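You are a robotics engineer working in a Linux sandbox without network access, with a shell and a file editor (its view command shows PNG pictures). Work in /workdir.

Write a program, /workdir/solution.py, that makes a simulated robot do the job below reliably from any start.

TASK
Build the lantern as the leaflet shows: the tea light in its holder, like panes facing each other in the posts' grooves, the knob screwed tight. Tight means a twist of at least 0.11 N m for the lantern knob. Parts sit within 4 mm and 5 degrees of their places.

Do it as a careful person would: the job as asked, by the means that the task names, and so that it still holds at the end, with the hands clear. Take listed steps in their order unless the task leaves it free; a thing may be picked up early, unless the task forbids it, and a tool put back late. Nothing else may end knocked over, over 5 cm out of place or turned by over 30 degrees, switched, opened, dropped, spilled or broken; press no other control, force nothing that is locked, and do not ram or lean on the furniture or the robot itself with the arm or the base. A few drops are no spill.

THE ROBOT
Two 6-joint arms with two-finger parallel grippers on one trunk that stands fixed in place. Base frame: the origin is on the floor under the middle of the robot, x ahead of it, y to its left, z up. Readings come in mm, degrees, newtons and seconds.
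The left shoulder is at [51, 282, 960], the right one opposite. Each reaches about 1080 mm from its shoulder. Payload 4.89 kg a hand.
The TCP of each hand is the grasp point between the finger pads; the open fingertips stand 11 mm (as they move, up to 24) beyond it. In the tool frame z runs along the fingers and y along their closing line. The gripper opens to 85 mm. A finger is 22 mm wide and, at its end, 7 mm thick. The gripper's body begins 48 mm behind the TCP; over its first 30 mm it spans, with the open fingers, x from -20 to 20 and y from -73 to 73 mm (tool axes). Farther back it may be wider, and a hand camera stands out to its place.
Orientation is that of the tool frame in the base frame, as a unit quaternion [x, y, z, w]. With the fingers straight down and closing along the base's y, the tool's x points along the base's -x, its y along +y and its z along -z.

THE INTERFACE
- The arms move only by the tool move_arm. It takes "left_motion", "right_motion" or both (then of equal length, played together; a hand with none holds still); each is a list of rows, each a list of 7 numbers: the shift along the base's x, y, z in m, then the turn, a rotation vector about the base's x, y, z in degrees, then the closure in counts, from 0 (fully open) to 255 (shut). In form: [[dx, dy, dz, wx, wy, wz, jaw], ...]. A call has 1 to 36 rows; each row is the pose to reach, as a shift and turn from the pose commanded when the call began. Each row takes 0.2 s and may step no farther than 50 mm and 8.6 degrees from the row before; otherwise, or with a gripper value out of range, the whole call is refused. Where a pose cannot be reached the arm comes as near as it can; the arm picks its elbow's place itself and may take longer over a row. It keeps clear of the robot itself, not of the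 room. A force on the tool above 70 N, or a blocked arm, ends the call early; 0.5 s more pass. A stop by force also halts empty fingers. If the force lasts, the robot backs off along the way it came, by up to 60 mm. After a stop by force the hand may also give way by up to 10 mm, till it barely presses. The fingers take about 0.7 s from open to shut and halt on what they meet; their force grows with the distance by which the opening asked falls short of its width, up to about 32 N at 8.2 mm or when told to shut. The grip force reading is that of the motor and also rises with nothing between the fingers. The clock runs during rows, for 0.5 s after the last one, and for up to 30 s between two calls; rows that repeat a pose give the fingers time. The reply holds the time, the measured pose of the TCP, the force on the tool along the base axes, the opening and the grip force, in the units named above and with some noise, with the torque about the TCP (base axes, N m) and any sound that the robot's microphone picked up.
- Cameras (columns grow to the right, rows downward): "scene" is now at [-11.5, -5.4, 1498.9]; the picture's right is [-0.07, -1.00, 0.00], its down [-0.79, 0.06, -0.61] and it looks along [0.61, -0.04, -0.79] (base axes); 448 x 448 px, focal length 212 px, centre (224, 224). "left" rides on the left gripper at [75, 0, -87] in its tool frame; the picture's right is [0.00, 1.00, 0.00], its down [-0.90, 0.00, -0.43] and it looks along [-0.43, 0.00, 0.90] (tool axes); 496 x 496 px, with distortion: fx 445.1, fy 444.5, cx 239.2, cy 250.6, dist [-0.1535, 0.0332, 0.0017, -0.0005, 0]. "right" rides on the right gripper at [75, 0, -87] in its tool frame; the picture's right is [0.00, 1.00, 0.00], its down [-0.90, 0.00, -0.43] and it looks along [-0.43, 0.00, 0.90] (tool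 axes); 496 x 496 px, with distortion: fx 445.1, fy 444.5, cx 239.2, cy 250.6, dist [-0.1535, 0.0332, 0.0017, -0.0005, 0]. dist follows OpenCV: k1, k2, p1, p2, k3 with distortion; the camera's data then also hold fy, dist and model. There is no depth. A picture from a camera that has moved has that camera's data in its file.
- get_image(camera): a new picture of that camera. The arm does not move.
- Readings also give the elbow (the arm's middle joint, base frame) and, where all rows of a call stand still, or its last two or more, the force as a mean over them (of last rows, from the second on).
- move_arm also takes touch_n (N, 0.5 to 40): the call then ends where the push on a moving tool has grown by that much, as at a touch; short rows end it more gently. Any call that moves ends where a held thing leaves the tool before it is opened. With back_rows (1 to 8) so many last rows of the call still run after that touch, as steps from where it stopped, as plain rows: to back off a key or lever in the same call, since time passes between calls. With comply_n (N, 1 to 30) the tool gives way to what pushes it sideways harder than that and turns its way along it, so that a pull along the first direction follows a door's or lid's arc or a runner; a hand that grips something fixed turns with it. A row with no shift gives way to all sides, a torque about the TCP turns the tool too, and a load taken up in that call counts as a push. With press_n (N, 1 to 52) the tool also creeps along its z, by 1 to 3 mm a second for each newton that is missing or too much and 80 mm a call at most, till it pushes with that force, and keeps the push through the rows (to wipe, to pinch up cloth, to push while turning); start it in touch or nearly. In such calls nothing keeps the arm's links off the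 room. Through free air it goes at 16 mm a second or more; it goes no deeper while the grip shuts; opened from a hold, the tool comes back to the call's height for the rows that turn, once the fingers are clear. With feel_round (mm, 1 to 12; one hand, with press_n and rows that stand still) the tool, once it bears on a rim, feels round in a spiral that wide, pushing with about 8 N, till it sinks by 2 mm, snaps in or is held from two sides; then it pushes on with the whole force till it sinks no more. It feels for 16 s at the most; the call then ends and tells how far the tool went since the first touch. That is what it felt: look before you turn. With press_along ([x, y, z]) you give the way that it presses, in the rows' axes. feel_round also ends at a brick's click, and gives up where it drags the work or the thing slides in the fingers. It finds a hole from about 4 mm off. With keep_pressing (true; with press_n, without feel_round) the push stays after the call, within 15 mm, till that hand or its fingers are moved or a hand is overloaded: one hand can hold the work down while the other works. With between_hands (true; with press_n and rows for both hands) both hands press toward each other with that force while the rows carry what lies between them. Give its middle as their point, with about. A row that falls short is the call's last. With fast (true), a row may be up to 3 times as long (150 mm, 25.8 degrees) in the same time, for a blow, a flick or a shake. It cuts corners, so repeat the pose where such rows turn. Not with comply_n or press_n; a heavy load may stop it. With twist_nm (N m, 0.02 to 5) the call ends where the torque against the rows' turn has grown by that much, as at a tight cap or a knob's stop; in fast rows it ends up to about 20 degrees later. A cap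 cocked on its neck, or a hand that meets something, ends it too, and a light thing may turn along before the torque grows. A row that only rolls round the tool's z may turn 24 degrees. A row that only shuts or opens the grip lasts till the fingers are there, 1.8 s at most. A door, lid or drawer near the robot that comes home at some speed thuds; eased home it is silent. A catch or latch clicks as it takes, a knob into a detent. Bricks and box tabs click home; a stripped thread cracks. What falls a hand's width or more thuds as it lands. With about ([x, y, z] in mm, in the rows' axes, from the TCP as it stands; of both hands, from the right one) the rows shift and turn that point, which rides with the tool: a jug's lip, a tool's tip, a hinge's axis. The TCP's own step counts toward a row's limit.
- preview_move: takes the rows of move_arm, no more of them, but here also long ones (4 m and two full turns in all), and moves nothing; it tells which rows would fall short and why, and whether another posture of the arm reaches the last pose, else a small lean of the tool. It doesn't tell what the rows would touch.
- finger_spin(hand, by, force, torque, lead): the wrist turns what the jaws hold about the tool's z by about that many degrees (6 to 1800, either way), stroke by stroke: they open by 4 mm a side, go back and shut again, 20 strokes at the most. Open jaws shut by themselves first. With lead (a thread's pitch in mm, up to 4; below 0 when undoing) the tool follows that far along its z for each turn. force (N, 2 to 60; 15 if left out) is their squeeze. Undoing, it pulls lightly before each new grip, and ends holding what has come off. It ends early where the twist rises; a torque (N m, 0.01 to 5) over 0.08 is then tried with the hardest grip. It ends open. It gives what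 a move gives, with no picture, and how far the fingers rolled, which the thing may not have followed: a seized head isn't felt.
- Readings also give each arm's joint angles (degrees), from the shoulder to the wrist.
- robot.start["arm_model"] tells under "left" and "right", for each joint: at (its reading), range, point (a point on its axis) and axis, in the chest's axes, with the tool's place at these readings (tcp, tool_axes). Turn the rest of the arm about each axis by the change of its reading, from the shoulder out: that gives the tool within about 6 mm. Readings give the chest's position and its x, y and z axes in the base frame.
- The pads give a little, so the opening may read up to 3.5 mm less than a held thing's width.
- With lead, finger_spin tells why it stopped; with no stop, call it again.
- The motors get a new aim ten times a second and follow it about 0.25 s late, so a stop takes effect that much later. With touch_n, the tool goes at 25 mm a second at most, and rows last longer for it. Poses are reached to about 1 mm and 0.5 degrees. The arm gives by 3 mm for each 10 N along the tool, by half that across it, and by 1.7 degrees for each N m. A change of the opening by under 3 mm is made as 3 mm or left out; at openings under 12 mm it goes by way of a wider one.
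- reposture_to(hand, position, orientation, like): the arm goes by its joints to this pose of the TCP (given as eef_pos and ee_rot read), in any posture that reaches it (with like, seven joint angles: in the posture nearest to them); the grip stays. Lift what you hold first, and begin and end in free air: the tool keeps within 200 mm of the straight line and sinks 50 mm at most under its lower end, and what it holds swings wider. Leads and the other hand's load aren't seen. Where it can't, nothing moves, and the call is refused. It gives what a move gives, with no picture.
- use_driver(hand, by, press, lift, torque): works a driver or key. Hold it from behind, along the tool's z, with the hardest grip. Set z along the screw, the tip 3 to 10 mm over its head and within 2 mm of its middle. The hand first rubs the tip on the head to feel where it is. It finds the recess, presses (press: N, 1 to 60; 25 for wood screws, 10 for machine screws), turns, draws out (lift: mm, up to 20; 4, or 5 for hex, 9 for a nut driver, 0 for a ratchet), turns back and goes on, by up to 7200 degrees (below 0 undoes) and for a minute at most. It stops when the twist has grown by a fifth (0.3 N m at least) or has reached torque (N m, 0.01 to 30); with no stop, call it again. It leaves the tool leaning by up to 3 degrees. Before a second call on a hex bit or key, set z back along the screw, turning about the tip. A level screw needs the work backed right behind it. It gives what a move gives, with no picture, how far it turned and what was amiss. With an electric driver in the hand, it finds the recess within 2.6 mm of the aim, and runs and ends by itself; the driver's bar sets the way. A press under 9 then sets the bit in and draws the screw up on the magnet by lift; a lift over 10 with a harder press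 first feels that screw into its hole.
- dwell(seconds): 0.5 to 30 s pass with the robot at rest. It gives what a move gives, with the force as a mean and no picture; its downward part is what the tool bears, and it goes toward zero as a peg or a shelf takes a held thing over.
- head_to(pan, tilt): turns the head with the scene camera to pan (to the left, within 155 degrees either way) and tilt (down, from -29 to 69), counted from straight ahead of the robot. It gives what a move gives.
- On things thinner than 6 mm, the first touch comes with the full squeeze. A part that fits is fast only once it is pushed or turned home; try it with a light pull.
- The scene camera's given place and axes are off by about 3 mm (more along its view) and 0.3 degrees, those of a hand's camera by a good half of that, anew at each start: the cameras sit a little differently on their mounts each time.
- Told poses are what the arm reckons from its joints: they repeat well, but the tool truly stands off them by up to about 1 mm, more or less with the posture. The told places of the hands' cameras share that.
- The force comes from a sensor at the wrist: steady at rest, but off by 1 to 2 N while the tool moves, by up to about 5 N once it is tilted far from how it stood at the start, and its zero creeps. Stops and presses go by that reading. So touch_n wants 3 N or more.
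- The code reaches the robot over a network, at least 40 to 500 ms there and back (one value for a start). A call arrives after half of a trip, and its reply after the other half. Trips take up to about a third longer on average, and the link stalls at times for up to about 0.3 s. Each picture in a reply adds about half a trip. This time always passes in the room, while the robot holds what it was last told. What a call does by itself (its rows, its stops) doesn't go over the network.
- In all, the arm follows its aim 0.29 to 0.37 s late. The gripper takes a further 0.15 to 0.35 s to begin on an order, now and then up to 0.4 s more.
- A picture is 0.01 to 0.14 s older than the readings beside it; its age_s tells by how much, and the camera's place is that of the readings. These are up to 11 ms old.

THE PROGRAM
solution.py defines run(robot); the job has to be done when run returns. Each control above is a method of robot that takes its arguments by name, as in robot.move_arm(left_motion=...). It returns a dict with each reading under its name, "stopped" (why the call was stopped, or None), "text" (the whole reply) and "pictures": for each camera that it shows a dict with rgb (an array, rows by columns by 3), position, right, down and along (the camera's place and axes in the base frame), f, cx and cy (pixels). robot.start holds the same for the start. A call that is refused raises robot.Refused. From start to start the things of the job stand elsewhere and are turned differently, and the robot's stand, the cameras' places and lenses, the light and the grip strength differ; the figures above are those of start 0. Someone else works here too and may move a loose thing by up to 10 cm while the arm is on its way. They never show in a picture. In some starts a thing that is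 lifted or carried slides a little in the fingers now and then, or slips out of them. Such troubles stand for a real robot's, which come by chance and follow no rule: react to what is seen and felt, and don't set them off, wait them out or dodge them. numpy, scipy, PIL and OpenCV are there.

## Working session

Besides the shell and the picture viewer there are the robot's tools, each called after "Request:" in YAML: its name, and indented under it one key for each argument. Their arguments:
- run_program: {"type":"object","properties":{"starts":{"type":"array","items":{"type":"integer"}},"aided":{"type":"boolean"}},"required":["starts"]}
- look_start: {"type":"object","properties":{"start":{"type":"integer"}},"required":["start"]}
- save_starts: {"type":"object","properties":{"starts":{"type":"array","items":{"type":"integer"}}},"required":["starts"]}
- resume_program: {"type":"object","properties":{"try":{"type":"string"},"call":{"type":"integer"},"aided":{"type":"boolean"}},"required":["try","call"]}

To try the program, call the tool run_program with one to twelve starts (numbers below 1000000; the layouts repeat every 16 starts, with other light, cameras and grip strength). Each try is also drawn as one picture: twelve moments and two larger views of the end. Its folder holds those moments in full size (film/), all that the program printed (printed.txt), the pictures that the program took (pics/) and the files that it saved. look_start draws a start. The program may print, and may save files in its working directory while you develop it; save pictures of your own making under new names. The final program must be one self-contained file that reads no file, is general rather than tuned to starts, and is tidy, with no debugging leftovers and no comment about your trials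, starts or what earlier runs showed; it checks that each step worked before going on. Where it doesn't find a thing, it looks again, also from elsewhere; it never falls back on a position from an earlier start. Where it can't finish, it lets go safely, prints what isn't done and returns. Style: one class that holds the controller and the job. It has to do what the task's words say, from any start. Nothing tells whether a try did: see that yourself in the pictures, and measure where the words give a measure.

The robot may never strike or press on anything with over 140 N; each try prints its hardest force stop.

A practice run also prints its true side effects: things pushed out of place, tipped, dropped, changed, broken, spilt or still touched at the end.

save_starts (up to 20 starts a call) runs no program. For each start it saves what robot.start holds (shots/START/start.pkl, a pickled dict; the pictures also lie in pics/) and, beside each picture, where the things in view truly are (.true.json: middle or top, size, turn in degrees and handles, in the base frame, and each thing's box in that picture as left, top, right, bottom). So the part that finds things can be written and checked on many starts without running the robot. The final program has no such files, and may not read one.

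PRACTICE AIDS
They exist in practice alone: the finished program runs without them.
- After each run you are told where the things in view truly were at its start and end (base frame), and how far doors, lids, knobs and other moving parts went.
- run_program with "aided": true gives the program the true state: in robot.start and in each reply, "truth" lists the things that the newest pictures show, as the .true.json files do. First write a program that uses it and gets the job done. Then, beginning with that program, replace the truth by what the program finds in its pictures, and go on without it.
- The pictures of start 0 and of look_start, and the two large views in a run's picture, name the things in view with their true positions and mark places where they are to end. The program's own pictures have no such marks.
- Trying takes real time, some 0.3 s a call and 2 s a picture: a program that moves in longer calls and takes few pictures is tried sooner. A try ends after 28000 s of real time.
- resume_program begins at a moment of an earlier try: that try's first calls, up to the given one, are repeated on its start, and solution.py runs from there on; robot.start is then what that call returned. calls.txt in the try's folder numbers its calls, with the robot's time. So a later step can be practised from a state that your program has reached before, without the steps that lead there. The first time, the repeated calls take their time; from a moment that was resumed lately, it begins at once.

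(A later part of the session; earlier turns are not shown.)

```bash
cd /workdir && sed -n 1,430p src/d_job.py
```

```text
# ---------------------------------------------------------------- the job

KIT = {"frame": 1, "roof": 1, "holder": 1, "light": 1, "knob": 1, "red pane": 2, "blue pane": 2, "post": 4}
BENCH = Record(centre=np.array([750.0, -100.0]), height=770.0)
FREE_DEPTH = 245.0
TWIST = 0.18
FIRM_SPREAD = np.array([0.8, 0.5, 0.5, 0.3, 1.2, 0.4])
SLID_SPREAD = np.array([5, 0.7, 7, 0.5, 6, 0.5])
GRIP_GUESSES = ([(0, FIRM_SPREAD)] + [(slide, SLID_SPREAD) for slide in (0, 9, 16)]
                + [(0, SLID_SPREAD * (2.5, 1, 2.5, 1, 2.5, 1))])
BUILT_SPREAD = np.array([0.6, 0.6, 0.2, 0.2, 0.2, 1.0])
SEATED_SPREAD = np.array([1.5, 1.5, 1.5, 0.6, 0.6, 2.0])
CLOSE_SLACK = (0.12, 0.02)


class LanternBuilder:
    """One hand works at a time; the other is parked, or watches from the side while a part is set in."""

    def __init__(self, robot):
        self.robot = robot
        self.state = robot.start
        self.mount = {hand: np.eye(4) for hand in SIDE}
        self.offset = {hand: np.zeros(3) for hand in SIDE}
        self.aim = {hand: self.told(hand) for hand in SIDE}
        self.jaw = dict.fromkeys(SIDE, 0)
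        self.hand = "right"
        self.base = None
        self.kit, self.fixtures = [], []
        self.held, self.grip = None, None
        self.surveyed = False

    # ------------------------------------------------------------ what is known

    def told(self, hand):
        return pose(Rotation.from_quat(self.state[f"{hand}_ee_rot"]).as_matrix(), self.state[f"{hand}_eef_pos"])

    def tool(self):
        """The working hand's pose, corrected by what its camera last saw of the base."""
        return shift(self.offset[self.hand]) @ self.told(self.hand)

    def commanded(self):
        return shift(self.offset[self.hand]) @ self.aim[self.hand]

    def gap(self):
        return self.state[f"{self.hand}_finger_gap"]

    def holding(self):
        if self.held is None:
            return False
        width = STYLES[self.held.kind].width
        return max(1.0, width - 3.5) < self.gap() < width + 2

    def hand_body(self, hand, whole=True):
        model = gripper(round(self.state[f"{hand}_finger_gap"]))
        return body(model.solids if whole else model.fingers, shift(self.offset[hand]) @ self.told(hand))

    def floor(self):
        return self.base.pose[2, 3] if self.base else BENCH.height

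    def parts(self):
        return ([self.base] if self.base else []) + self.kit

    def the(self, kind):
        return next(thing for thing in self.kit if thing.kind == kind)

    def some(self, name, placed):
        """The parts with that word in their kind that are already built in, or that are still loose."""
        return [thing for thing in self.kit if name in thing.kind and thing.placed == placed]

    def bodies(self):
        return self.parts() + self.fixtures

    def obstacles(self, moving=None):
        """What the hand must keep off: other parts, the bench, the board, and what stands behind it."""
        floor, (x, y) = self.floor(), self.base.pose[:2, 3] if self.base else BENCH.centre
        back = max([FREE_DEPTH] + [thing.pose[0, 3] + 30 - x for thing in self.kit])
        top = min(0.0, bottom(moving) - floor) if moving else 0.0
        room = [box(600, 900, -100, top if self.surveyed else POST + 15), box(165, 420, -100, 0, x=5),
                solid(rectangle(100, 900, -20, back + 95), rectangle(100, 900, 280, back + 180))]
        return [other for other in self.bodies() if other is not moving] + [body(room, shift((x, y, floor)))]

    # ------------------------------------------------------------ moving

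    def track_held(self):
        if self.held:
            self.held.pose = self.tool() @ self.grip

    def call(self, control, **arguments):
        """Runs one of the robot's controls and takes in its readings."""
        try:
            reply = control(**arguments)
        except self.robot.Refused as refusal:
            raise RuntimeError(f"the robot refused a call ({refusal})") from refusal
        self.state = {**self.state, **reply}
        self.track_held()
        return reply

    def follow(self, path, **options):
        """Moves the working hand through the poses. Returns why it was stopped, if it was."""
        hand = self.hand
        path = [shift(-self.offset[hand]) @ tool for tool in path]
        for first in range(0, len(path), 22):
            aim, stretch = self.aim[hand], path[first:first + 22]
            rows = [[*(tool[:3, 3] - aim[:3, 3]) / 1000, *turn_between(aim, tool), self.jaw[hand]]
                    for tool in stretch]
            reply = self.call(self.robot.move_arm, **{f"{hand}_motion": np.array(rows).tolist()}, **options)
            self.aim[hand] = self.told(hand) if reply["stopped"] else stretch[-1]
            if "left the tool" in (reply["stopped"] or ""):
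                raise RuntimeError("a part slipped out of the fingers")
            if reply["stopped"]:
                return reply["stopped"]
        return None

    def move(self, *corners, step=40.0):
        """Moves through free air by way of the corners."""
        corners = [self.commanded(), *corners]
        path = [drawn_in(self.hand, tool) for a, b in zip(corners, corners[1:])
                for tool in glide(self.hand, a, b, step)]
        stopped = self.follow(path)
        if stopped or norm(self.tool()[:3, 3] - path[-1][:3, 3]) > 8:
            raise RuntimeError(f"the {self.hand} hand did not get through")

    def lift(self, height, step=8.0):
        self.move(raised(self.commanded(), height), step=step)

    def sink(self, way, force, step):
        """Goes slowly down, and tells whether something was touched on the way."""
        start = self.commanded()
        return self.follow(glide(self.hand, start, raised(start, -way), step), touch_n=force) is not None

    def travel(self, goal):
        points = gripper_skin(round(self.gap()))
        if self.held:
            points = np.vstack([points, apply(self.grip, self.held.shape.skin)])
        obstacles = self.obstacles(self.held) + [self.hand_body(OTHER[self.hand])]
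        corners = plan_route(self.hand, self.commanded(), goal, points, obstacles, self.floor() + 80)
        if corners is None:
            raise RuntimeError(f"there is no free way for the {self.hand} hand")
        self.move(*corners[1:])

    def set_gap(self, gap):
        jaw = round(np.interp(gap, [0, 11.2, 35.2, 60.5, 85], [255, 220, 150, 75, 0]))
        if jaw != self.jaw[self.hand]:
            self.jaw[self.hand] = jaw
            self.follow([self.commanded()])

    @contextmanager
    def other_hand(self):
        """Lets the idle hand stand in as the working one."""
        hand, held = self.hand, self.held
        self.hand, self.held = OTHER[hand], None
        try:
            yield
        finally:
            self.hand, self.held = hand, held

    def use(self, hand):
        """Makes a hand the working one, and parks the other out of its way."""
        self.hand = hand
        with self.other_hand():
            park = shift((430, 430 * SIDE[self.hand], 1100)) @ DOWN
            if norm(self.tool()[:3, 3] - park[:3, 3]) > 10:
                self.travel(park)
            self.set_gap(85)

    # ------------------------------------------------------------ looking

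    def look(self):
        picture = self.call(self.robot.get_image, camera=self.hand)["pictures"][self.hand]
        picture = dict(picture, position=picture["position"] + self.offset[self.hand])
        return make_view(picture, self.mount[self.hand], [self.hand_body(hand, hand != self.hand) for hand in SIDE])

    def look_at(self, target, distances, cost=lambda tool: 0):
        """Takes a picture of a point from the free place that costs least."""
        wish = pointing(0, -10)

        def total(tool):
            return cost(tool) + strain(self.hand, [tool]) + norm(turn_between(wish, tool)) / 10

        for tool in sorted(vantages(target, distances), key=total):
            if reachable(self.hand, tool) and hand_clearance(tool, [85], self.obstacles()) > 12:
                self.travel(tool)
                self.set_gap(85)
                return self.look()
        raise RuntimeError("there is no place to look from")

    def watch(self, thing):
        """Brings the idle hand's camera to where it sees a part and the base from the side."""
        busy = body([drum(135, -400, 30)], self.commanded())
        with self.other_hand():
            for tool in side_vantages(self.hand, (middle(thing) + middle(self.base)) / 2):
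                if reachable(self.hand, tool) and hand_clearance(tool, [85], self.obstacles() + [busy]) > 15:
                    self.travel(tool)
                    break

    def look_twice(self, near):
        """Pictures from both hands, set right by the base and by what is built on it.

        They also tell how far the working hand, near a point, is off its told place.
        """
        with self.other_hand():
            side = self.look()
        own = self.look()
        told = own.camera
        built = [thing for kind in ("post", "frame", "roof") for thing in self.some(kind, True)]
        register(side, [self.base] + built, self.bodies(), [1, 1, 1, 0.05, 0.05, 0.1])
        refine([own, side], [(thing, BUILT_SPREAD, None) for thing in built], [self.base], self.bodies(), (0.6, 0.05))
        self.offset[self.hand] += apply(own.camera @ inverse(told), near) - near
        self.track_held()
        for view in (own, side):
            view.told = view.camera @ inverse(view.mount)
        return [own, side]

    # ------------------------------------------------------------ finding the parts

    def find_base(self):
        views = []
        for x, y in ((0, 0), (80, -150), (-80, 150), (0, -300), (80, 100)):
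            views.append(self.look_at(np.r_[BENCH.centre + (x, y), BENCH.height], [460]))
            found = detect(views, "base", 1, [], [], BENCH.height, BENCH.centre, (250, 350))
            if found and found[0].merit > 1.1:
                self.base = found[0]
                self.base.pose = min(alike(self.base.pose, 90), key=lambda where: -where[0, 0])
                self.fixtures = [body([box(77, 40, 0, 22), box(40, 77, 0, 22)], self.base.pose)]
                return
        raise RuntimeError("the base was not found")

    def calibrate(self):
        """Looks at the base from all round, to learn how the camera sits on the working hand."""
        views, tools = [], []

        def sameness(tool):
            return -min([norm(turn_between(tool, other)) for other in tools] + [65])

        for distance in (300, 260, 330, 260, 300, 260):
            views.append(self.look_at(apply(self.base.pose, BASE_TOP * Z), [distance, distance + 50], sameness))
            tools.append(self.tool())
        seen = part("base", self.base.pose)
        search(views[:1], seen, [], np.array([4, 4, 3, 0.3, 0.3, 1]))
        for view in views[1:]:
            register(view, [seen], [], [3, 3, 3, 0.1, 0.1, 0.4])
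        for _ in range(2):
            self.mount[self.hand] = self.mount[self.hand] @ refine(
                views, [(seen, [5, 5, 5, 0.3, 0.3, 1], None)], [], [], (0.2, 0.03), (2, 0.25))
            for view in views:
                view.mount = self.mount[self.hand]
        if edge_support(views, seen, []) < FAIR_FIT:
            raise RuntimeError(f"the {self.hand} camera could not be calibrated")
        return seen

    def missing(self):
        counts = {kind: count - sum(thing.kind == kind for thing in self.kit) for kind, count in KIT.items()}
        return {kind: count for kind, count in counts.items() if count}

    def take_stock(self, views):
        for kind, count in self.missing().items():
            self.kit += detect(views, kind, count, self.parts(), self.fixtures, self.floor(),
                               self.base.pose[:2, 3] + (40, 0), (260, 480))

    def survey(self):
        """Calibrates both cameras and finds the parts of the kit."""
        self.use("left")
        self.use("right")
        self.find_base()
        views = []
        for hand, spots in (("right", ((50, 0), (50, -170), (50, -330), (170, -230))),
                            ("left", ((50, 130), (50, 290)))):
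            self.use(hand)
            seen = self.calibrate()
            if hand == "right":
                self.base.pose = seen.pose
            self.offset[hand] += middle(self.base) - middle(seen)
            views += [self.look_at(self.base.pose[:3, 3] + (*spot, 0), [430]) for spot in spots]
        self.take_stock(views)
        for spot in itertools.product((110, -30), (250, 0, -280), (0,)):
            if self.missing():
                self.use("left" if spot[1] > 0 else "right")
                views.append(self.look_at(self.base.pose[:3, 3] + spot, [380]))
                self.take_stock(views)
        if self.missing():
            raise RuntimeError(f"not found: {', '.join(self.missing())}")
        for thing in self.kit:
            if rack_depth(thing):
                settle(views, thing, self.bodies() + racks(self.kit, self.floor()), loose_spread(thing) * CLOSER)
            thing.home = stance(thing)
        self.fixtures += racks(self.kit, self.floor())
        self.surveyed = True

    def sight(self, thing, share):
        """Looks at a loose part once more, and follows it if it is still about where it was."""
        seen = part(thing.kind, thing.pose)
        others = [other for other in self.bodies() if other is not thing]
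        spread = loose_spread(thing) * (share, share, 0.1 * share, 1, 1, share)
        if settle([self.look()], seen, others, spread, CLOSE_SLACK) < FAIR_FIT:
            raise RuntimeError(f"the {thing.kind} is not where it was")
        thing.pose = seen.pose

    def ledges(self, thing):
        """The heights of the base and of what is built on it, if a part may have dropped onto them."""
        if thing.pose[2, 3] < self.floor() + 10 or norm(thing.pose[:2, 3] - self.base.pose[:2, 3]) > 160:
            return []
        tops = [apply(other.pose, other.shape.height * Z)[2] for other in [self.base] + self.some("", True)]
        return sorted({tops[0], max(tops)})

    def look_past(self, spot, lost):
        """Takes a picture of a spot from where the parts, other than a lost one, hide little of it."""
        others = [other for other in self.parts() if other is not lost]

        def cost(tool):
            eye = (tool @ CAMERA)[:3, 3]
            return 3 * hidden(eye, spot + circle(50, 0, 8), others).sum() + norm(eye - spot) / 10

        return self.look_at(spot, [380, 500], cost)

    def finds(self, views, thing, places):
        """The poses of a lost part, resting in any way at one of the places, that at least two views bear out."""
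        others = [other for other in self.parts() if other is not thing]
        matches = list(toppled_panes(views, thing.kind, others, self.fixtures, self.floor()))
        for rest, place in itertools.product(resting_poses(thing.kind), places):
            matches += detect(views, thing.kind, 1, others, self.fixtures, *place, rest)
        for match in matches:
            witnesses = sum(edge_support([view], match, others + self.fixtures) > FAIR_FIT for view in views)
            if witnesses >= 2 and middle(match)[0] < self.base.pose[0, 3] + FREE_DEPTH + 40:
                yield match.pose

    def find_again(self, thing):
        """Looks for a part that is no longer where it was, first nearby and then all round."""
        self.use(self.hand)
        ledges, last = self.ledges(thing), np.r_[thing.pose[:2, 3], self.floor()]
        perches = [(z, self.base.pose[:2, 3], (66, 66)) for z in ledges]
        if rack_depth(thing):
            perches.append((self.floor() + rack_depth(thing), thing.home[:2, 3], (40, 40)))
        rise = (ledges[-1] - self.floor()) / 2 if ledges else 0
        views = [self.look_past(last + rise * Z, thing)]
        for spot in last + np.vstack([(-40, 70, rise), (40, -70, rise), circle(160, 0, 8) @ turn(90 * Z)[:3, :3]]):
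            views = views[-2:] + [self.look_past(spot, thing)]
            found = list(self.finds(views, thing, [(self.floor(), spot[:2], (200, 200))] + perches))
            if found:
                best_of(views, thing, self.bodies(), found)
                if thing.kind == "post" and fallen(thing):
                    thing.pose = min(thing.pose, end_for_end(thing),
                                     key=lambda where: norm(where[:3, 3] - thing.home[:3, 3]))
                return
        raise RuntimeError(f"the {thing.kind} is lost")

    def locate(self, thing, target):
        """Finds a part that was let go: at the target if it was over it, or else on the bench."""
        if norm(thing.pose[:2, 3] - target[:2, 3]) < 10:
            views = self.look_twice(middle(thing))
            spread = SEATED_SPREAD if target[2, 3] > self.floor() + 3 else loose_spread(thing)
            poses = []
            for guess in (thing.pose, target):
                thing.pose = guess
                if settle(views, thing, self.bodies(), spread, CLOSE_SLACK) > FAIR_FIT:
                    poses.append(thing.pose)
            if poses:
                best_of(views, thing, self.bodies(), poses)
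                tell_sides(views, thing, self.bodies())
                return
        self.find_again(thing)

    # ------------------------------------------------------------ carrying a part

    def grasp(self, thing, plan):
        """Comes down on a part from above and shuts the fingers on it."""
        opening = STYLES[thing.kind].opening
        self.set_gap(opening)
        tips = apply(stance(thing) @ plan.grasp, gripper_skin(opening))[:, 2].min()
        above = apply(thing.pose, thing.shape.skin)[:, 2].max() - tips + 8
        for height, share in ((above + 50, 1.0), (above, 0.5)):
            self.travel(drawn_in(self.hand, raised(stance(thing) @ plan.grasp, height)))
            self.sight(thing, share)
        moved = norm(middle(thing)[:2] - thing.home[:2, 3]) > 12
        if moved and thing.pose[2, 3] < self.floor() + 3 and not fallen(thing):
            thing.home = stance(thing)
        self.move(raised(stance(thing) @ plan.grasp, above))
        if self.sink(above, 5, step=3.0):
            raise RuntimeError(f"the fingers met something on their way to the {thing.kind}")
        self.sight(thing, 0.3)
        self.set_gap(0)
        error = inverse(self.tool()) @ thing.pose @ plan.grasp
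        self.held, self.grip = thing, shift(error[:3, 3] * (1, 0, 1)) @ inverse(plan.grasp)
        if not self.holding():
            raise RuntimeError(f"the fingers missed the {thing.kind}")

    def take(self, thing, plan):
        self.use(plan.hand)
        self.grasp(thing, plan)
        self.lift(35)

    def check_grip(self):
        """Measures how the held part lies in the fingers, for it may have slid."""
        thing = self.held
        views = self.look_twice(thing.pose[:3, 3])
        tool = self.tool()
        pads, best = tool @ shift(8 * Z), None
        expected = max(18, 0.75 * len(edge_hits(views, thing, self.bodies())))
        for slide, spread in GRIP_GUESSES:
            thing.pose = raised(tool @ self.grip, -slide)
            search(views, thing, self.bodies(), spread, pads)
            refine([Record(**vars(view)) for view in views], [(thing, FIRM_SPREAD, pads)], [], self.bodies(),
                   CLOSE_SLACK)
            fit = Record(support=edge_support(views, thing, self.bodies(), expected), grip=inverse(tool) @ thing.pose)
            if best is None or fit.support > best.support + 0.03:
                best = fit
            if best.support > 0.93:
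                break
        if best.support < GOOD_FIT or not self.holding():
            raise RuntimeError(f"the {thing.kind} is not well in the fingers")
        self.grip = best.grip
        self.track_held()
        return best.support

    def hover(self, wanted):
        """Brings the held part to a pose as exactly as the arm can."""
        goal = wanted @ inverse(self.grip)
        for _ in range(4):
            self.move(raised(goal, 3), goal, step=15.0)
            miss = wanted[:3, 3] - self.held.pose[:3, 3]
            if norm(miss[:2]) < 0.5:
                break
            goal = shift(0.6 * miss) @ goal
        if norm(miss[:2]) > 1.5:
            raise RuntimeError(f"the {self.hand} hand does not reach the place")

    def lower(self, target, depth):
        """Lowers the held part, slowly at the mouth and at the seat, till it bears."""
        for height, step in ((depth - 7, 1.0), (10, 4.0), (-7, 1.0)):
            way = self.held.pose[2, 3] - target[2, 3] - height
            if way > 0.5 and self.sink(way, 4 + step / 2, step):
```

```bash
cd /workdir && sed -n 431,900p src/d_job.py; cat e13.py; cat e21.py
```

```text
                break

    def insert(self, target, depth):
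        """Sets the held part into its place, trying round about it if it catches on the rim."""
        self.use(self.hand)
        self.travel(drawn_in(self.hand, raised(target, depth + 28) @ inverse(self.grip)))
        self.watch(self.held)
        self.check_grip()
        self.move(raised(target, depth + 12) @ inverse(self.grip), step=15.0)
        self.check_grip()
        for miss in np.vstack([np.zeros((2, 3)), circle(0.9, 0, 4), circle(1.8, 0, 6)]):
            self.hover(shift(miss) @ raised(target, depth + 4))
            self.lower(target, depth)
            self.check_grip()
            height = self.held.pose[2, 3] - target[2, 3]
            if height < np.clip(depth / 2, 2, 3):
                return
            self.lift(depth + 6 - height)
        raise RuntimeError(f"the {self.held.kind} would not go in")

    def set_back(self):
        """Returns a part that is still held to where it stood, or else sets it on what is below it."""
        with suppress(RuntimeError):
            if self.holding() and hand_clearance(self.held.home @ inverse(self.grip), [self.gap()],
                                                 self.obstacles(self.held)) > -2:
                self.lift(20)
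                self.insert(self.held.home, rack_depth(self.held))
                return
        with suppress(RuntimeError):
            if self.holding():
                self.sink(self.held.pose[2, 3] - self.floor() + 15, 5, step=3.0)

    @contextmanager
    def handling(self, thing):
        """Ends with the hand open above the part; after a mishap the part is first set down."""
        try:
            yield
        except RuntimeError as trouble:
            print(f"Starting on the {thing.kind} again: {trouble}.")
            self.set_back()
        self.held = None
        self.set_gap(STYLES[thing.kind].opening)
        self.lift(50, step=15.0)

    def carry(self, thing, plan):
        """Takes a part to the plan's target, lets go, and finds out where it then is."""
        with self.handling(thing):
            self.take(thing, plan)
            self.insert(plan.target, plan.depth)
        self.locate(thing, plan.target)

    # ------------------------------------------------------------ picking up a toppled pane

    def hook_up(self, pane, plan):
        """Slips a finger under a pane's raised edge, shuts the fingers on its faces and lifts it."""
        planned = pane.pose
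        self.use(plan.hand)
        self.set_gap(HOOK_GAP)
        self.travel(plan.start)
        self.sight(pane, 0.4)
        start, entry, under = (pane.pose @ inverse(planned) @ tool for tool in (plan.start, plan.entry, plan.under))
        self.move(start)
        self.follow(glide(self.hand, start, entry, 2.0), touch_n=4)
        if norm(self.tool()[:3, 3] - entry[:3, 3]) > 4:
            raise RuntimeError(f"the fingers met something on their way to the {pane.kind}")
        self.move(under, step=2.0)
        self.set_gap(0)
        self.move(raised(under, 100), step=6.0)
        self.held, self.grip = pane, inverse(plan.shut) @ planned
        self.track_held()
        if not self.holding():
            raise RuntimeError(f"the fingers missed the {pane.kind}")

    def hand_over(self, offer):
        """Holds the pane out to the other hand, which takes it and becomes the working one."""
        pane, giver = self.held, self.hand
        self.travel(offer.tool)
        self.watch(pane)
        self.check_grip()
        grip, self.hand, self.held = self.grip, OTHER[giver], None
        try:
            self.grasp(pane, offer.plan)
        except RuntimeError:
            self.held = None
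            self.set_gap(PANE_STYLE.opening)
            self.lift(80, step=15.0)
            self.hand, self.held, self.grip = giver, pane, grip
            raise
        with self.other_hand():
            self.set_gap(PANE_STYLE.opening)
            self.move(self.commanded() @ shift(-60 * Z), step=15.0)

    def rescue(self, pane, targets, slots):
        """Picks a toppled pane up and stands it at one of the targets, or else in one of the slots."""
        plan, target = plan_hook(pane, self.obstacles(pane)), pane.home
        if plan is None:
            raise RuntimeError(f"no finger gets under the {pane.kind}")
        places = [(targets, PANE_STYLE.depth), ([where for slot in slots for where in alike(slot, 180)], RACK)]
        with self.handling(pane):
            self.hook_up(pane, plan)
            plan = plan_setting(self.hand, self.grip, places, self.obstacles(pane))
            if plan is None:
                spot = np.minimum(self.base.pose[:3, 3] + (-40, 170, 250), (700, 150, np.inf))
                offer = plan_handover(pane.kind, self.hand, self.grip, spot, places, self.obstacles(pane))
                if offer is None:
                    raise RuntimeError(f"the {pane.kind} cannot be handed over")
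                self.hand_over(offer)
                plan = offer.plan
            target = plan.target
            self.insert(target, plan.depth)
        self.locate(pane, target)

    # ------------------------------------------------------------ choosing the ways

    def slots(self, thing):
        """The places where such a part can stand: where it or its like stood."""
        return [other.home for other in self.kit if other.shape.height == thing.shape.height]

    def easiest_way(self, thing, targets, slots):
        """The cost of the easiest way to the targets and its first leg: straight there, or to one of the slots."""
        obstacles, depth = self.obstacles(thing), STYLES[thing.kind].depth
        direct = plan_transfer(thing, targets, obstacles, depth)
        cost = direct.cost if direct else 1000
        ways = [Record(cost=cost, plan=direct, awkward=cost > 90)]
        for stop in stopovers(thing, slots) if cost > 60 else []:
            clear = [other for other in obstacles if norm(other.pose[:3, 3] - stop[0][:3, 3]) > 5]
            first = plan_transfer(thing, stop, clear, rack_depth(thing))
            second = first and plan_transfer(part(thing.kind, first.target), targets, clear, depth)
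            if second:
                ways.append(Record(cost=20 + first.cost + second.cost, plan=first, awkward=True))
        return min(ways, key=lambda way: way.cost)

    def bring(self, thing, targets):
        """Brings a part to one of the targets. After a mishap it begins anew from where the part is."""
        for _ in range(7):
            free = [slot for slot in self.slots(thing)
                    if all(norm(other.pose[:3, 3] - slot[:3, 3]) > 10 for other in self.kit)]
            toppled = "pane" in thing.kind and tilt(thing.pose) > 16
            plan = None if toppled else self.easiest_way(thing, targets, free).plan
            if plan:
                self.carry(thing, plan)
            elif "pane" in thing.kind:
                self.rescue(thing, targets, free)
            elif thing.kind == "post" and fallen(thing):
                thing.pose = end_for_end(thing)
            else:
                raise RuntimeError(f"the {thing.kind} is out of reach")
            if any(sits(thing, target) for target in targets):
                return
        raise RuntimeError(f"the {thing.kind} could not be set in")

    def fit(self, thing, targets):
        self.bring(thing, targets)
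        thing.placed = True

    def assign(self, things, places, allowed=lambda order: True):
        """Pairs parts with places (each a list of poses) so that the hands have the easiest work.

        The far side comes first. Awkward parts wait till others have left their slots free.
        """
        ways = [[self.easiest_way(thing, targets, self.slots(thing)) for targets in places] for thing in things]
        orders = filter(allowed, itertools.permutations(range(len(places))))
        order = min(orders, key=lambda order: sum(row[k].cost for row, k in zip(ways, order)))
        turns = sorted(range(len(things)), key=lambda n: (ways[n][order[n]].awkward, -places[order[n]][0][0, 3]))
        return [(things[n], order[n]) for n in turns]

    # ------------------------------------------------------------ the leaflet's steps

    def set_holder(self):
        self.fit(self.the("holder"), alike(raised(self.base.pose, BASE_TOP), 0))

    def set_light(self):
        self.fit(self.the("light"), alike(raised(self.base.pose, BASE_TOP + HOLDER_FLOOR), 0))

    def bring_knob_near(self):
        """Moves the knob to where another part stood, if the built lantern would bar the way to it."""
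        knob, style = self.the("knob"), STYLES["knob"]
        roof = part("roof", raised(self.base.pose, SOCKET_FLOOR + POST - POCKET + FRAME - PLUG))
        obstacles = self.obstacles(knob) + [roof, body([box(66, 66, 0, SOCKET_FLOOR + POST)], self.base.pose)]
        targets = alike(raised(roof.pose, CAP_TOP + THREAD), 0)

        def cost(where):
            plan = plan_transfer(part("knob", where), targets, obstacles, style.depth)
            return plan.cost if plan else 1000

        spot = min((thing.home for thing in self.some("", True)), key=cost)
        if cost(knob.pose) > cost(spot) + 25:
            self.bring(knob, alike(spot, 0))

    def set_posts(self):
        self.bring_knob_near()
        places = [[self.base.pose @ shift(socket + SOCKET_FLOOR * Z) @ turn(90 * k * Z)]
                  for k, socket in enumerate(SOCKETS)]
        for post, k in self.assign(self.some("post", False), places):
            self.fit(post, places[k])

    def post_tops(self):
        """The tops of the placed posts, in the order of the sockets."""
        tops = [apply(post.pose, POST * Z) for post in self.some("post", True)]
        return np.array([min(tops, key=lambda top: norm(top - socket)) for socket in apply(self.base.pose, SOCKETS)])

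    def pane_place(self, side):
        a, b = self.post_tops()[[side, (side + 1) % 4]]
        yaw = np.degrees(np.arctan2(b[1] - a[1], b[0] - a[0]))
        return alike(shift(np.r_[(a + b)[:2] / 2, self.floor() + BASE_TOP]) @ turn(yaw * Z), 180)

    def set_panes(self):
        panes = sorted(self.some("pane", False), key=lambda pane: pane.kind)
        places = [self.pane_place(side) for side in range(4)]
        for pane, side in self.assign(panes, places, lambda order: (order[0] - order[1]) % 2 == 0):
            self.fit(pane, self.pane_place(side))

    def set_frame(self):
        centre = np.r_[self.post_tops().mean(0)[:2], self.floor() + SOCKET_FLOOR + POST - POCKET]
        self.fit(self.the("frame"), alike(pose(self.base.pose[:3, :3], centre), 90))

    def set_roof(self):
        self.fit(self.the("roof"), alike(raised(upright(self.the("frame").pose), FRAME - PLUG), 90))

    def set_knob(self):
        self.fit(self.the("knob"), alike(raised(upright(self.the("roof").pose), CAP_TOP + THREAD), 0))

    def knob_height(self):
        """How far the knob stands above its seat on the roof."""
        knob = self.the("knob")
        views = self.look_twice(middle(knob))
        if settle(views, knob, self.bodies(), np.array([1, 1, 1.5, 0.3, 0.3, 1e-3]), CLOSE_SLACK) < FAIR_FIT:
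            raise RuntimeError("the knob is not seen on its stud")
        return (inverse(self.the("roof").pose) @ knob.pose)[2, 3] - CAP_TOP

    def spin(self, degrees):
        """Turns the knob with the fingers. Tells whether the twist rose to that of a tight knob."""
        reply = self.call(self.robot.finger_spin, hand=self.hand, by=degrees, force=15, torque=TWIST,
                          lead=PITCH * float(np.sign(degrees)))
        self.aim[self.hand] = self.told(self.hand)
        self.jaw[self.hand] = None
        self.set_gap(STYLES["knob"].opening)
        return "torque asked for" in (reply["stopped"] or "")

    def tighten_knob(self):
        """Screws the knob down till it is on its seat and has twice running resisted the full twist."""
        knob, roof = self.the("knob"), self.the("roof")
        plan = plan_transfer(knob, [stance(knob)], self.obstacles(knob), 0, axial=True)
        if plan is None:
            raise RuntimeError("the knob is out of reach")
        self.use(plan.hand)
        self.set_gap(STYLES["knob"].opening)
        self.travel(drawn_in(self.hand, raised(stance(knob) @ plan.grasp, 45)))
        self.watch(knob)
        self.knob_height()
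        stops, square = 0, roof.pose
        for _ in range(12):
            self.move(stance(knob) @ plan.grasp, step=9.0)
            resisted = self.spin(540)
            seated = self.knob_height() < 1.5
            if resisted and not seated:
                self.spin(-300)
            stops = stops + 1 if resisted and seated else 0
            if stops == 2:
                break
        self.lift(60, step=15.0)
        if stops < 2:
            raise RuntimeError("the knob did not come tight")
        self.knob_height()
        if not sits(roof, square):
            raise RuntimeError("the roof has turned with the knob")

    def build(self):
        steps = [("finding the parts", self.survey), ("the holder", self.set_holder),
                 ("the tea light", self.set_light), ("the posts", self.set_posts), ("the panes", self.set_panes),
                 ("the top frame", self.set_frame), ("the roof", self.set_roof), ("the knob", self.set_knob),
                 ("tightening the knob", self.tighten_knob)]
        try:
            while steps:
                steps[0][1]()
                steps.pop(0)
            print("The lantern is built.")
        except RuntimeError as trouble:
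            print(f"Stopped, as {trouble}. Not done: {', '.join(name for name, _ in steps)}.")
        for hand in (OTHER[self.hand], self.hand):
            with suppress(RuntimeError):
                self.use(hand)
class Loser(Dev):
    lose = None
    def follow(self, path, **options):
        if self.lose is not None and self.held and len(path) > 4 and not options:
            k = int(self.lose.integers(1, min(len(path), 19))); self.lose = None
            hand = self.hand; aim = self.aim[hand]
            stretch = [shift(-self.offset[hand]) @ t for t in path[:k + 3]]
            rows = [[*(t[:3, 3] - aim[:3, 3]) / 1000, *turn_between(aim, t), 255 if i < k else 205] for i, t in enumerate(stretch)]
            self.call(self.robot.move_arm, **{f"{hand}_motion": np.array(rows).tolist()}); self.aim[hand] = stretch[-1]
            self.jaw[hand] = 205; held = self.held; self.held = None
            self.follow([self.commanded()] * 5); self.set_gap(0); self.held = held
            self.note('DROPPED', held.kind, 'row', k, 'of', len(path), show(path[k] @ self.grip))
            raise RuntimeError('a part slipped out of the fingers (test)')
        return super().follow(path, **options)
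class Trial(Loser):
    kinds = ('holder', 'light', 'post', 'frame', 'roof', 'knob'); lost = False
    def fit(self, thing, targets):
        self.lose = self.rng if thing.kind in self.kinds else None
        try: super().fit(thing, targets); self.note('RESULT ok', thing.kind)
        except RuntimeError as e:
            self.note('RESULT FAIL', thing.kind, e); self.kit = [t for t in self.kit if t is not thing]; self.lost = self.lost or thing.kind not in ('holder', 'light')
        self.lose = None
def run(robot):
    import builtins; builtins.print = lambda *a, _p=print, **k: _p(*a, **k) if 'file' in k else None
    b = Trial(Counting(robot)); b.rng = np.random.default_rng(int(np.asarray(robot.start['pictures']['scene']['rgb']).sum()))
    b.survey(); b.set_holder(); b.set_light()
    for step in (b.set_posts, b.set_panes, b.set_frame, b.set_roof, b.set_knob):
        if not b.lost: step()
    b.mark('end')
def resumed(robot):
    """The state of the recorded try whose readings match those handed over."""
    import glob, json
    run, n = json.load(open('/workdir/tmp/resume.json'))
    d = pickle.load(open(f'/workdir/runs/{run}/v{n:03d}.pkl', 'rb'))
    b = restore(Dev(Counting(robot)), d)
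    s = restore(Dev(Counting(robot)), f'/workdir/runs/{run}/survey.pkl')
    b.fixtures = s.fixtures[:1] + racks(s.kit, s.floor()); b.n = 200
    return b, max((t for t in b.kit if 'pane' in t.kind), key=lambda t: t.pose[2, 3])
def run(robot):
    b, pane = resumed(robot)
    b.find_again(pane)
    try: b.bring(pane, b.pane_place(2)); print('DONE')
    except RuntimeError as e: print('FAILED', e)
    b.use(b.hand); b.mark('end')
```

```bash
cd /workdir && sed -n '/^def search/,$p' src/b_vision.py; cat mk.sh; cat src/z_dev.py | sed -n 1,100p
```

```text
def search(views, thing, bodies, spread, frame=None):
    """Moves the thing to where its edges match best. The spread is in the frame, or in the thing's own."""
    frame = own_frame(thing) if frame is None else frame
    for scale in (1.0, 0.3):
        nearest = min(norm(view.camera[:3, 3] - middle(thing)) for view in views)
        sway = max(spread[:3]) + np.radians(max(spread[3:])) * 60
        reach = int(np.clip(1.5 * scale * sway * views[0].focal[0] / nearest, 5, 40))
        founds = [found for found in (edges_in_view(view, thing, bodies, reach) for view in views) if found]
        if founds:
            step = best_step(founds, frame, scale * np.asarray(spread, float))
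            thing.pose = frame @ nudge(step) @ inverse(frame) @ thing.pose


def register(view, things, bodies, spread):
    """Shifts the camera so that things of known pose match the picture."""
    founds = [found for found in (edges_in_view(view, thing, bodies, 14) for thing in things) if found]
    if sum(len(found.points) for found in founds) > 30:
        view.camera = view.camera @ nudge(-best_step(founds, view.camera, np.asarray(spread, float)))


def refine(views, free, fixed, bodies, slack, mount_spread=None):
    """Least squares on the edges, for the poses of the free things and of the cameras.

    free lists (thing, spread, frame) as for search. Each camera is tied by its slack (mm, degrees)
    to view.told @ view.mount. With mount_spread, a further correction shared by all views is returned.
    """
    size = 6 * (len(free) + len(views) + 1)
    frames = [own_frame(thing) if frame is None else frame for thing, _, frame in free]
    spreads = np.r_[np.ravel([spread for _, spread, _ in free]), np.tile(np.repeat(slack, 3), len(views)),
                    np.repeat(mount_spread or (1e-4, 1e-4), 3)]
    state = np.zeros(size)
    for k, view in enumerate(views, len(free)):
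        offset = inverse(view.told @ view.mount) @ view.camera
        state[6 * k:6 * k + 6] = np.r_[offset[:3, 3], turn_between(np.eye(4), offset)]
    starts = [thing.pose for thing, _, _ in free]
    for width in (1.5, 1.0, 0.8):
        rows, misses, strengths = [], [], []
        for v, view in enumerate(views, len(free)):
            for t, thing in enumerate([entry[0] for entry in free] + list(fixed)):
                found = edges_in_view(view, thing, bodies, 3)
                if found:
                    block = np.zeros((len(found.points), size))
                    block[:, 6 * v:6 * v + 6] = block[:, -6:] = -motion_rows(found, view.camera)
                    if t < len(free):
                        block[:, 6 * t:6 * t + 6] = motion_rows(found, frames[t])
                    miss, weight = nearest_edges(found, width)
                    rows.append(block), misses.append(miss), strengths.append(weight)
        if not rows:
            break
        rows, misses, strengths = np.vstack(rows), np.concatenate(misses), np.concatenate(strengths)
        step = np.zeros(size)
        for _ in range(4):
            weight = strengths / (1 + ((misses - rows @ step) / (0.6 * width)) ** 2) ** 2 / 0.8 ** 2
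            step = np.linalg.solve((rows.T * weight) @ rows + np.diag(spreads ** -2.0),
                                   rows.T @ (weight * misses) - state / spreads ** 2)
        state += step
        for t, (thing, _, _) in enumerate(free):
            thing.pose = frames[t] @ nudge(state[6 * t:6 * t + 6]) @ inverse(frames[t]) @ starts[t]
        for v, view in enumerate(views, len(free)):
            view.camera = view.told @ view.mount @ nudge(state[-6:]) @ nudge(state[6 * v:6 * v + 6])
    return nudge(state[-6:])


def edge_hits(views, thing, bodies):
    """For each of the thing's visible edge samples, how well it lies on an edge in the pictures."""
    hits = [np.zeros(0)]
    for view in views:
        found = edges_in_view(view, thing, bodies, 3)
        if found:
            width = np.clip(0.4 * norm(found.slope).mean(), 1.0, 1.8)
            miss, weight = nearest_edges(found, width)
            hits.append(ramp(np.abs(miss) / width, 1.6, 0.8) * ramp(weight, 0.05, 0.25))
    return np.concatenate(hits)


def edge_support(views, thing, bodies, expected=18):
    """The share of the visible edge samples that lie on edges; less if fewer than expected are visible."""
    hits = edge_hits(views, thing, bodies)
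    return hits.sum() / max(len(hits), expected)


# ---------------------------------------------------------------- finding parts

CELL = 3.0
FAIR_FIT, GOOD_FIT = 0.55, 0.66
CLOSER = np.array([0.5, 0.5, 0.05, 1, 1, 0.3])


def colour_at(views, colour, points):
    """How much a grid of points has the colour in the views that show each; less where few do."""
    total, count = 0, 0
    for view in views:
        pixels, inside = project(view, points)
        maps = colour_maps(view)
        seen = inside * sample(maps["open"], pixels)
        total, count = total + seen * sample(maps[colour], pixels), count + seen
    return (1.3 * total / (count + 0.9)).astype(np.float32), (count > 0.5).astype(np.float32)


def colour_matches(views, kind, rest, floor, centre, half, count):
    """The poses on a floor, within `half` of a centre, where the colours best suit a part resting so."""
    model = SHAPES[kind]
    points = apply(rest, model.paint)
    if model.colour == "white" and tilt(rest) == 0:
        points = points[points[:, 2] > points[:, 2].max() - 2]
    layers = np.rint((points[:, 2] - points[:, 2].max()) / 20)
    heights = {layer: points[layers == layer, 2].mean() for layer in np.unique(layers)}
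    size = int(norm(points[:, :2]).max() / CELL) + 6
    axes = [np.arange(c - h - size * CELL, c + h + size * CELL, CELL) for c, h in zip(centre, half)]
    grid = np.stack(np.meshgrid(*axes, 0.0, indexing="ij"), -1)[:, :, 0]
    planes = {layer: colour_at(views, model.colour, grid + (floor + z) * Z) for layer, z in heights.items()}
    widest = max(heights, key=lambda layer: (np.ptp(points[layers == layer, :2], axis=0).sum().round(-1), layer))

    def blend(layer, mask):
        return np.array([cv2.filter2D(plane, -1, mask.astype(np.float32)) for plane in planes[layer]])

    period = 180 if tilt(rest) else model.symmetry
    yaws = np.arange(0, period, 7.5) if period and size > 12 else [0]
    scores = []
    for yaw in yaws:
        cells = np.rint(apply(turn(yaw * Z), points)[:, :2] / CELL).astype(int) + size
        masks = {layer: np.zeros((2 * size + 1,) * 2, bool) for layer in heights}
        for layer, mask in masks.items():
            mask[tuple(cells[layers == layer].T)] = True
        apart = ndimage.distance_transform_edt(~np.any(list(masks.values()), 0)) * CELL
        on, seen = sum(blend(layer, mask) for layer, mask in masks.items())
        off, around = blend(widest, (apart > 5) & (apart < 13))
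        scores.append(on / np.maximum(seen, 0.5 * sum(map(np.sum, masks.values()))) - off / np.maximum(around, 1))
    best, which = np.max(scores, 0), np.argmax(scores, 0)
    within = np.all(np.abs(grid[..., :2] - centre) <= half, -1)
    peaks = np.argwhere((best == ndimage.maximum_filter(best, 7)) & (best > 0.25) & within)
    peaks = sorted(map(tuple, peaks), key=lambda cell: -best[cell])[:count]
    return [(best[cell], shift(grid[cell] + floor * Z) @ turn(yaws[which[cell]] * Z) @ rest) for cell in peaks]


def loose_spread(thing):
    """How far a roughly placed part may be off. The broad ones may rest aslant on something."""
    if fallen(thing) or "pane" in thing.kind and tilt(thing.pose) > 6:
        return np.full(6, 5.0)
    tilts = {"roof": (8, 8), "frame": (3, 3), "post": (0.3, 0.3), "red pane": (1.8, 0.2), "blue pane": (1.8, 0.2)}
    reach = 7 if thing.kind == "roof" else 4
    rise = 0.3 if thing.shape.height > 100 else reach
    return np.array([reach, reach, rise, *tilts.get(thing.kind, (1, 1)), 5 if thing.shape.symmetry else 1e-3])


def settle(views, thing, bodies, spread, slack=(0.8, 0.08)):
    """Fits a part to the views, whose cameras may be off by the slack, and returns how well it fits."""
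    search(views, thing, bodies, spread)
    views = [Record(**vars(view)) for view in views]
    refine(views, [(thing, spread, None)], [], bodies, slack)
    return edge_support(views, thing, bodies)


def best_of(views, thing, bodies, poses):
    """Gives the thing that one of the poses which the views support best."""
    others = [other for other in bodies if other is not thing]
    thing.pose = max(poses, key=lambda where: np.sum(edge_hits(views, part(thing.kind, where), others) - 0.6))


def tell_sides(views, thing, bodies):
    """Finds which of a post's sides have the grooves, or which end of another fallen part is its top."""
    if thing.kind == "post":
        best_of(views, thing, bodies, alike(thing.pose, 90))
    elif fallen(thing):
        best_of(views, thing, bodies, [thing.pose, end_for_end(thing)])


def find_attitude(views, thing, bodies):
    """Finds what the colours don't tell: which way a post or a fallen part is turned, or how the roof slants."""
    if fallen(thing):
        turns, spread = np.outer([0] if thing.kind == "post" else range(0, 360, 30), Z), [4, 4, 6, 8, 8, 12]
    elif thing.kind == "post":
        turns, spread = np.outer((0, 30, 60), Z), [3, 3, 0.3, 0.4, 0.4, 12]
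    else:
        turns, spread = np.vstack([np.zeros(3), circle(10, 0, 6)]), [7, 7, 5, 5, 5, 5]
    poses = []
    for guess in [nudge(np.r_[0, 0, 0, vector], middle(thing)) @ thing.pose for vector in turns]:
        thing.pose = guess
        search(views, thing, bodies, np.array(spread))
        poses.append(thing.pose)
    best_of(views, thing, bodies, poses)
    tell_sides(views, thing, bodies)


def overlap(thing, others):
    points = apply(thing.pose, thing.shape.skin)
    return any(clearance(points, [other]) < (-1.2 if "pane" in other.kind else -4) for other in others)


def detect(views, kind, count, known, fixtures, floor, centre, half, rest=np.eye(4)):
    """Up to `count` parts of a kind that the views show, other than the known ones; the surest first."""
    found = []
    for colour, where in colour_matches(views, kind, rest, floor, centre, half, 6 * count + 4):
        thing = part(kind, where)
        showing = [view for view in views if project(view, middle(thing))[1]]
        if not showing or any(norm(middle(thing) - middle(other)) < 14 for other in known + found):
            continue
        if kind in ("post", "roof") or fallen(thing):
            find_attitude(showing, thing, known + fixtures)
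        support = settle(showing, thing, known + fixtures, loose_spread(thing))
        above = (bottom(thing) if tilt(rest) else thing.pose[2, 3]) - floor
        if abs(above) < 4.5 and kind != "roof":
            thing.pose = raised(thing.pose, -above)
            support = settle(showing, thing, known + fixtures, loose_spread(thing) * CLOSER)
        thing.merit = support + colour / 2
        needed = GOOD_FIT if thing.shape.colour == "white" else FAIR_FIT
        free = (clearance(middle(thing)[None], known + fixtures) > 0
                and not overlap(thing, [other for other in known if not other.placed]))
        in_sight = len(edge_hits(showing, thing, known + fixtures)) > 36
        if support > needed and thing.merit > 0.85 and free and in_sight:
            found.append(thing)
        if sum(other.merit > 1.0 for other in found) >= count:
            break
    chosen = []
    for thing in sorted(found, key=lambda thing: -thing.merit):
        if len(chosen) < count and not overlap(thing, chosen):
            chosen.append(thing)
    return chosen


def pane_guesses(view, kind):
    """Poses of a pane that would explain the four-cornered outlines of its coloured border in a view."""
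    maps = colour_maps(view)
    mask = (maps[SHAPES[kind].colour] * maps["open"] > 0.4).astype(np.uint8)
    for contour in cv2.findContours(mask, cv2.RETR_LIST, cv2.CHAIN_APPROX_SIMPLE)[0]:
        hull = cv2.convexHull(contour)
        corners = cv2.approxPolyDP(hull, 0.04 * cv2.arcLength(hull, True), True)
        if len(corners) != 4 or cv2.contourArea(hull) < 1200:
            continue
        seen = rays(view, corners) @ view.camera[:3, :3]
        border = 10 if cv2.contourArea(contour, True) > 0 else 0
        for first in (0, 1):
            model = np.roll(rectangle(45 - border, PANE / 2 - border, 0), first, 0)
            _, turns, places, _ = cv2.solvePnPGeneric(model, seen[:, :2].copy(), np.eye(3), None,
                                                      flags=cv2.SOLVEPNP_IPPE)
            for vector, place in zip(turns, places):
                face = view.camera @ shift(place[:, 0]) @ turn(np.degrees(vector[:, 0]))
                yield face @ turn(-90 * X) @ shift(-PANE / 2 * Z)


def leafiness(views, kind, where):
    """How green the pictures are where a pane in this pose would show the leaves of its print."""
    total = 0.0
    for view in views:
        side = -np.sign(apply(inverse(where), view.camera[:3, 3])[1])
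        spots = [(side * (x + dx), -1.5 * side, z + dz) for x, z in LEAVES[kind] for dx, dz, _ in circle(3, 0, 8)]
        pixels, inside = project(view, apply(where, [spots]))
        red, green, blue = np.log(sample(view.image, pixels)[0].T + 4)
        total += np.sum(inside * ramp(green - np.maximum(red, blue), 0.05, 0.2))
    return total


def toppled_panes(views, kind, known, fixtures, floor):
    """The panes of a kind, other than the known ones, that the views show lying or leaning in any way."""
    for where in (where for view in views if "pane" in kind for where in pane_guesses(view, kind)):
        pane = part(kind, where)
        if -35 < bottom(pane) - floor < POST + 30 and all(norm(middle(pane) - middle(other)) > 20 for other in known):
            settle(views, pane, known + fixtures, np.array([4, 4, 12, 7, 7, 4]))
            support = settle(views, pane, known + fixtures, np.full(6, 2.0))
            in_sight = len(edge_hits(views, pane, known + fixtures)) > 200
            if support > 0.72 and in_sight and bottom(pane) > floor - 15 and not overlap(pane, known):
                inverted = pane.pose @ shift(PANE * Z) @ turn(180 * Y)
                yield part(kind, max(pane.pose, inverted, key=lambda option: leafiness(views, kind, option)))


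def racks(things, floor):
    """The racks in which the posts and the panes stand, each as the hull of two neighbours' feet."""
    found = []
    for a, b in itertools.combinations(things, 2):
        if a.shape.height == b.shape.height > 100 and norm(a.pose[:2, 3] - b.pose[:2, 3]) < 70:
            half_x, half_y, height = (21, 21, 20.5) if a.kind == "post" else (56, 16, 17.0)
            feet = np.vstack([apply(thing.pose, rectangle(half_x, half_y, 0)) for thing in (a, b)]) * (1, 1, 0)
            found.append(body([solid(feet, feet + height * Z)], shift(floor * Z)))
    return found


#!/bin/bash
cat src/a_geom.py <(echo; echo) src/b_vision.py src/c_plan.py src/d_job.py src/z_dev.py $1 > solution.py
python3 -c "import ast;ast.parse(open('solution.py').read())" && python3 -c "import solution"


import pickle, time, traceback
np.set_printoptions(suppress=True, precision=2, linewidth=170)
def show(T): return np.r_[T[:3,3],Rotation.from_matrix(T[:3,:3]).as_euler('xyz',degrees=True)].round(2)
T0 = time.time()
def LOG(*a):
    with open('log.txt','a') as f: print(*a, file=f)
class Counting:
    def __init__(self, robot, count=0): self.r = robot; self.count = count; self.start = robot.start; self.Refused = robot.Refused
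    def __getattr__(self, name):
        def call(**k):
            self.count += 1
            reply = getattr(self.r, name)(**k)
            heard = [l for l in reply['text'].split('\n') if 'sound' in l or 'heard' in l]
            if heard or (reply.get('stopped') and 'as much as was asked' not in reply['stopped']): LOG('   !!', self.count, reply.get('stopped'), heard)
            return reply
        return call
_settle = settle
def settle(*a, **k):
    settle.last = _settle(*a, **k); return settle.last
class Dev(LanternBuilder):
    n = 0
    def note(self, *a): LOG(f"[{self.state['clock']:.0f}] c{self.robot.count} v{self.n}", *a)
    def mark(self, name):
        pickle.dump(self.snapshot(), open(name + '.pkl', 'wb')); self.note('== mark', name, 'real', round(time.time() - T0))
    def snapshot(self):
        return dict(hand=self.hand, mount=dict(self.mount), offset={k: v.copy() for k, v in self.offset.items()}, base=self.base and self.base.pose,
                    kit=[(t.kind, t.pose, t.home, t.placed) for t in self.kit], fixtures=[([s.corners for s in f.solids], f.pose) for f in self.fixtures],
                    held=next((k for k, t in enumerate(self.kit) if t is self.held), None), grip=self.grip, aim=dict(self.aim), jaw=dict(self.jaw),
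                    state={k: v for k, v in self.state.items() if k != 'pictures'}, count=self.robot.count, surveyed=self.surveyed)
    def look(self):
        v = super().look()
        self.n += 1
        d = self.snapshot(); d['picture'] = self.state['pictures'][self.hand]
        pickle.dump(d, open(f'v{self.n:03d}.pkl', 'wb'))
        return v
    def look_twice(self, near):
        o = self.offset[self.hand].copy(); r = super().look_twice(near); self.doff = self.offset[self.hand] - o; return r
    def sight(self, thing, share):
        p = thing.pose
        try: super().sight(thing, share)
        finally: self.note('sight', thing.kind, round(settle.last, 2), show(thing.pose) - show(p))
    def take(self, thing, plan):
        self.mark(f'take{self.robot.count:03d}')
        self.note('plan', thing.kind, plan.hand, round(plan.cost), show(thing.pose @ plan.grasp), show(plan.target))
        self.target = plan.target
        try: super().take(thing, plan)
        finally: self.note('gap', self.gap(), self.state[self.hand + '_gripper_force'], self.state[self.hand + '_eef_pos'])
    def check_grip(self):
        g = self.grip; s = None
        try: s = super().check_grip(); return s
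        finally: self.note('grip', s and round(s, 2), show(shift(-8 * Z) @ self.grip @ inverse(g) @ shift(8 * Z)), 'off', self.doff, 'at', show(inverse(self.target) @ self.tool() @ self.grip))
    def insert(self, target, depth):
        self.target = target; super().insert(target, depth)
    def lower(self, target, depth):
        a = self.held.pose[:3, 3] - target[:3, 3]; super().lower(target, depth)
        self.note('tap from', a, 'to', self.held.pose[:3, 3] - target[:3, 3], self.state[self.hand + '_ft_force'])
    def set_back(self):
        self.note('MISHAP', traceback.format_exc().strip().split('\n')[-1], self.gap(), self.state[self.hand + '_eef_pos']); self.mark(f'mishap{self.robot.count:03d}'); super().set_back()
    def find_again(self, thing):
        p = thing.pose; super().find_again(thing); self.note('FOUND', thing.kind, show(thing.pose), 'moved', thing.pose[:3, 3] - p[:3, 3])
    def locate(self, thing, target):
        super().locate(thing, target); self.note('placed', thing.kind, round(settle.last, 2), show(inverse(target) @ thing.pose))
    def knob_height(self):
        h = None
        try: h = super().knob_height(); return h
        finally: self.note('knob', h and round(h, 2), round(settle.last, 2), 'roof', show(inverse(self.base.pose) @ self.the('roof').pose))
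    def spin(self, d):
        r = super().spin(d); self.note('spin', self.state.get('fingers rolled'), r); return r
def marked(name):
    def step(self): getattr(LanternBuilder, name)(self); self.mark(name)
    setattr(Dev, name, step)
for _n in ('survey','set_holder','set_light','set_posts','set_panes','set_frame','set_roof','set_knob','tighten_knob'): marked(_n)
def restore(b, d):
    if isinstance(d, str): d = pickle.load(open(d, 'rb'))
    b.state = {**d['state'], **b.state}; b.hand=d['hand']; b.mount=dict(d['mount']); b.offset={k:v.copy() for k,v in d['offset'].items()}; b.aim=dict(d['aim']); b.jaw=dict(d['jaw'])
    b.base=part('base',d['base']) if d['base'] is not None else None
    if 'kit' not in d: d['kit']=[(k,p,p,False) for k,p in d['loose']]+[(k,p,p,True) for k,p in d['placed']]
    b.kit=[part(k,p) for k,p,_,_ in d['kit']]
    for t,(_,_,h,p) in zip(b.kit,d['kit']): t.home=h; t.placed=p
    b.fixtures=[body([solid(c) for c in cs],p) for cs,p in d['fixtures']]
    b.held=b.kit[d['held']] if d['held'] is not None else None; b.grip=d['grip']; b.surveyed=d.get('surveyed',True)
    if hasattr(b.robot,'count'): b.robot.count=d.get('count',0)
    return b
def _hook_up(self, pane, plan):
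    self.mark(f'hook{self.robot.count:03d}'); self.target = pane.home
    self.note('HOOK', pane.kind, plan.hand, round(plan.cost), 'dir', plan.entry[:3, 2], 'at', (inverse(pane.pose) @ plan.shut @ shift(24 * Z))[:3, 3], 'slant', round(90 - angle(plan.entry[:3, 2], pane.pose[:3, 1])))
    try: LanternBuilder.hook_up(self, pane, plan)
    finally: self.note('hooked gap', self.gap(), self.state[self.hand + '_ft_force'])
Dev.hook_up = _hook_up
def _hand_over(self, offer):
    self.mark(f'offer{self.robot.count:03d}'); self.note('OFFER', round(offer.cost), show(offer.tool), offer.plan.depth)
    try: LanternBuilder.hand_over(self, offer)
    finally: self.note('handed', self.hand, self.gap(), self.state[self.hand + '_ft_force'])
Dev.hand_over = _hand_over
```

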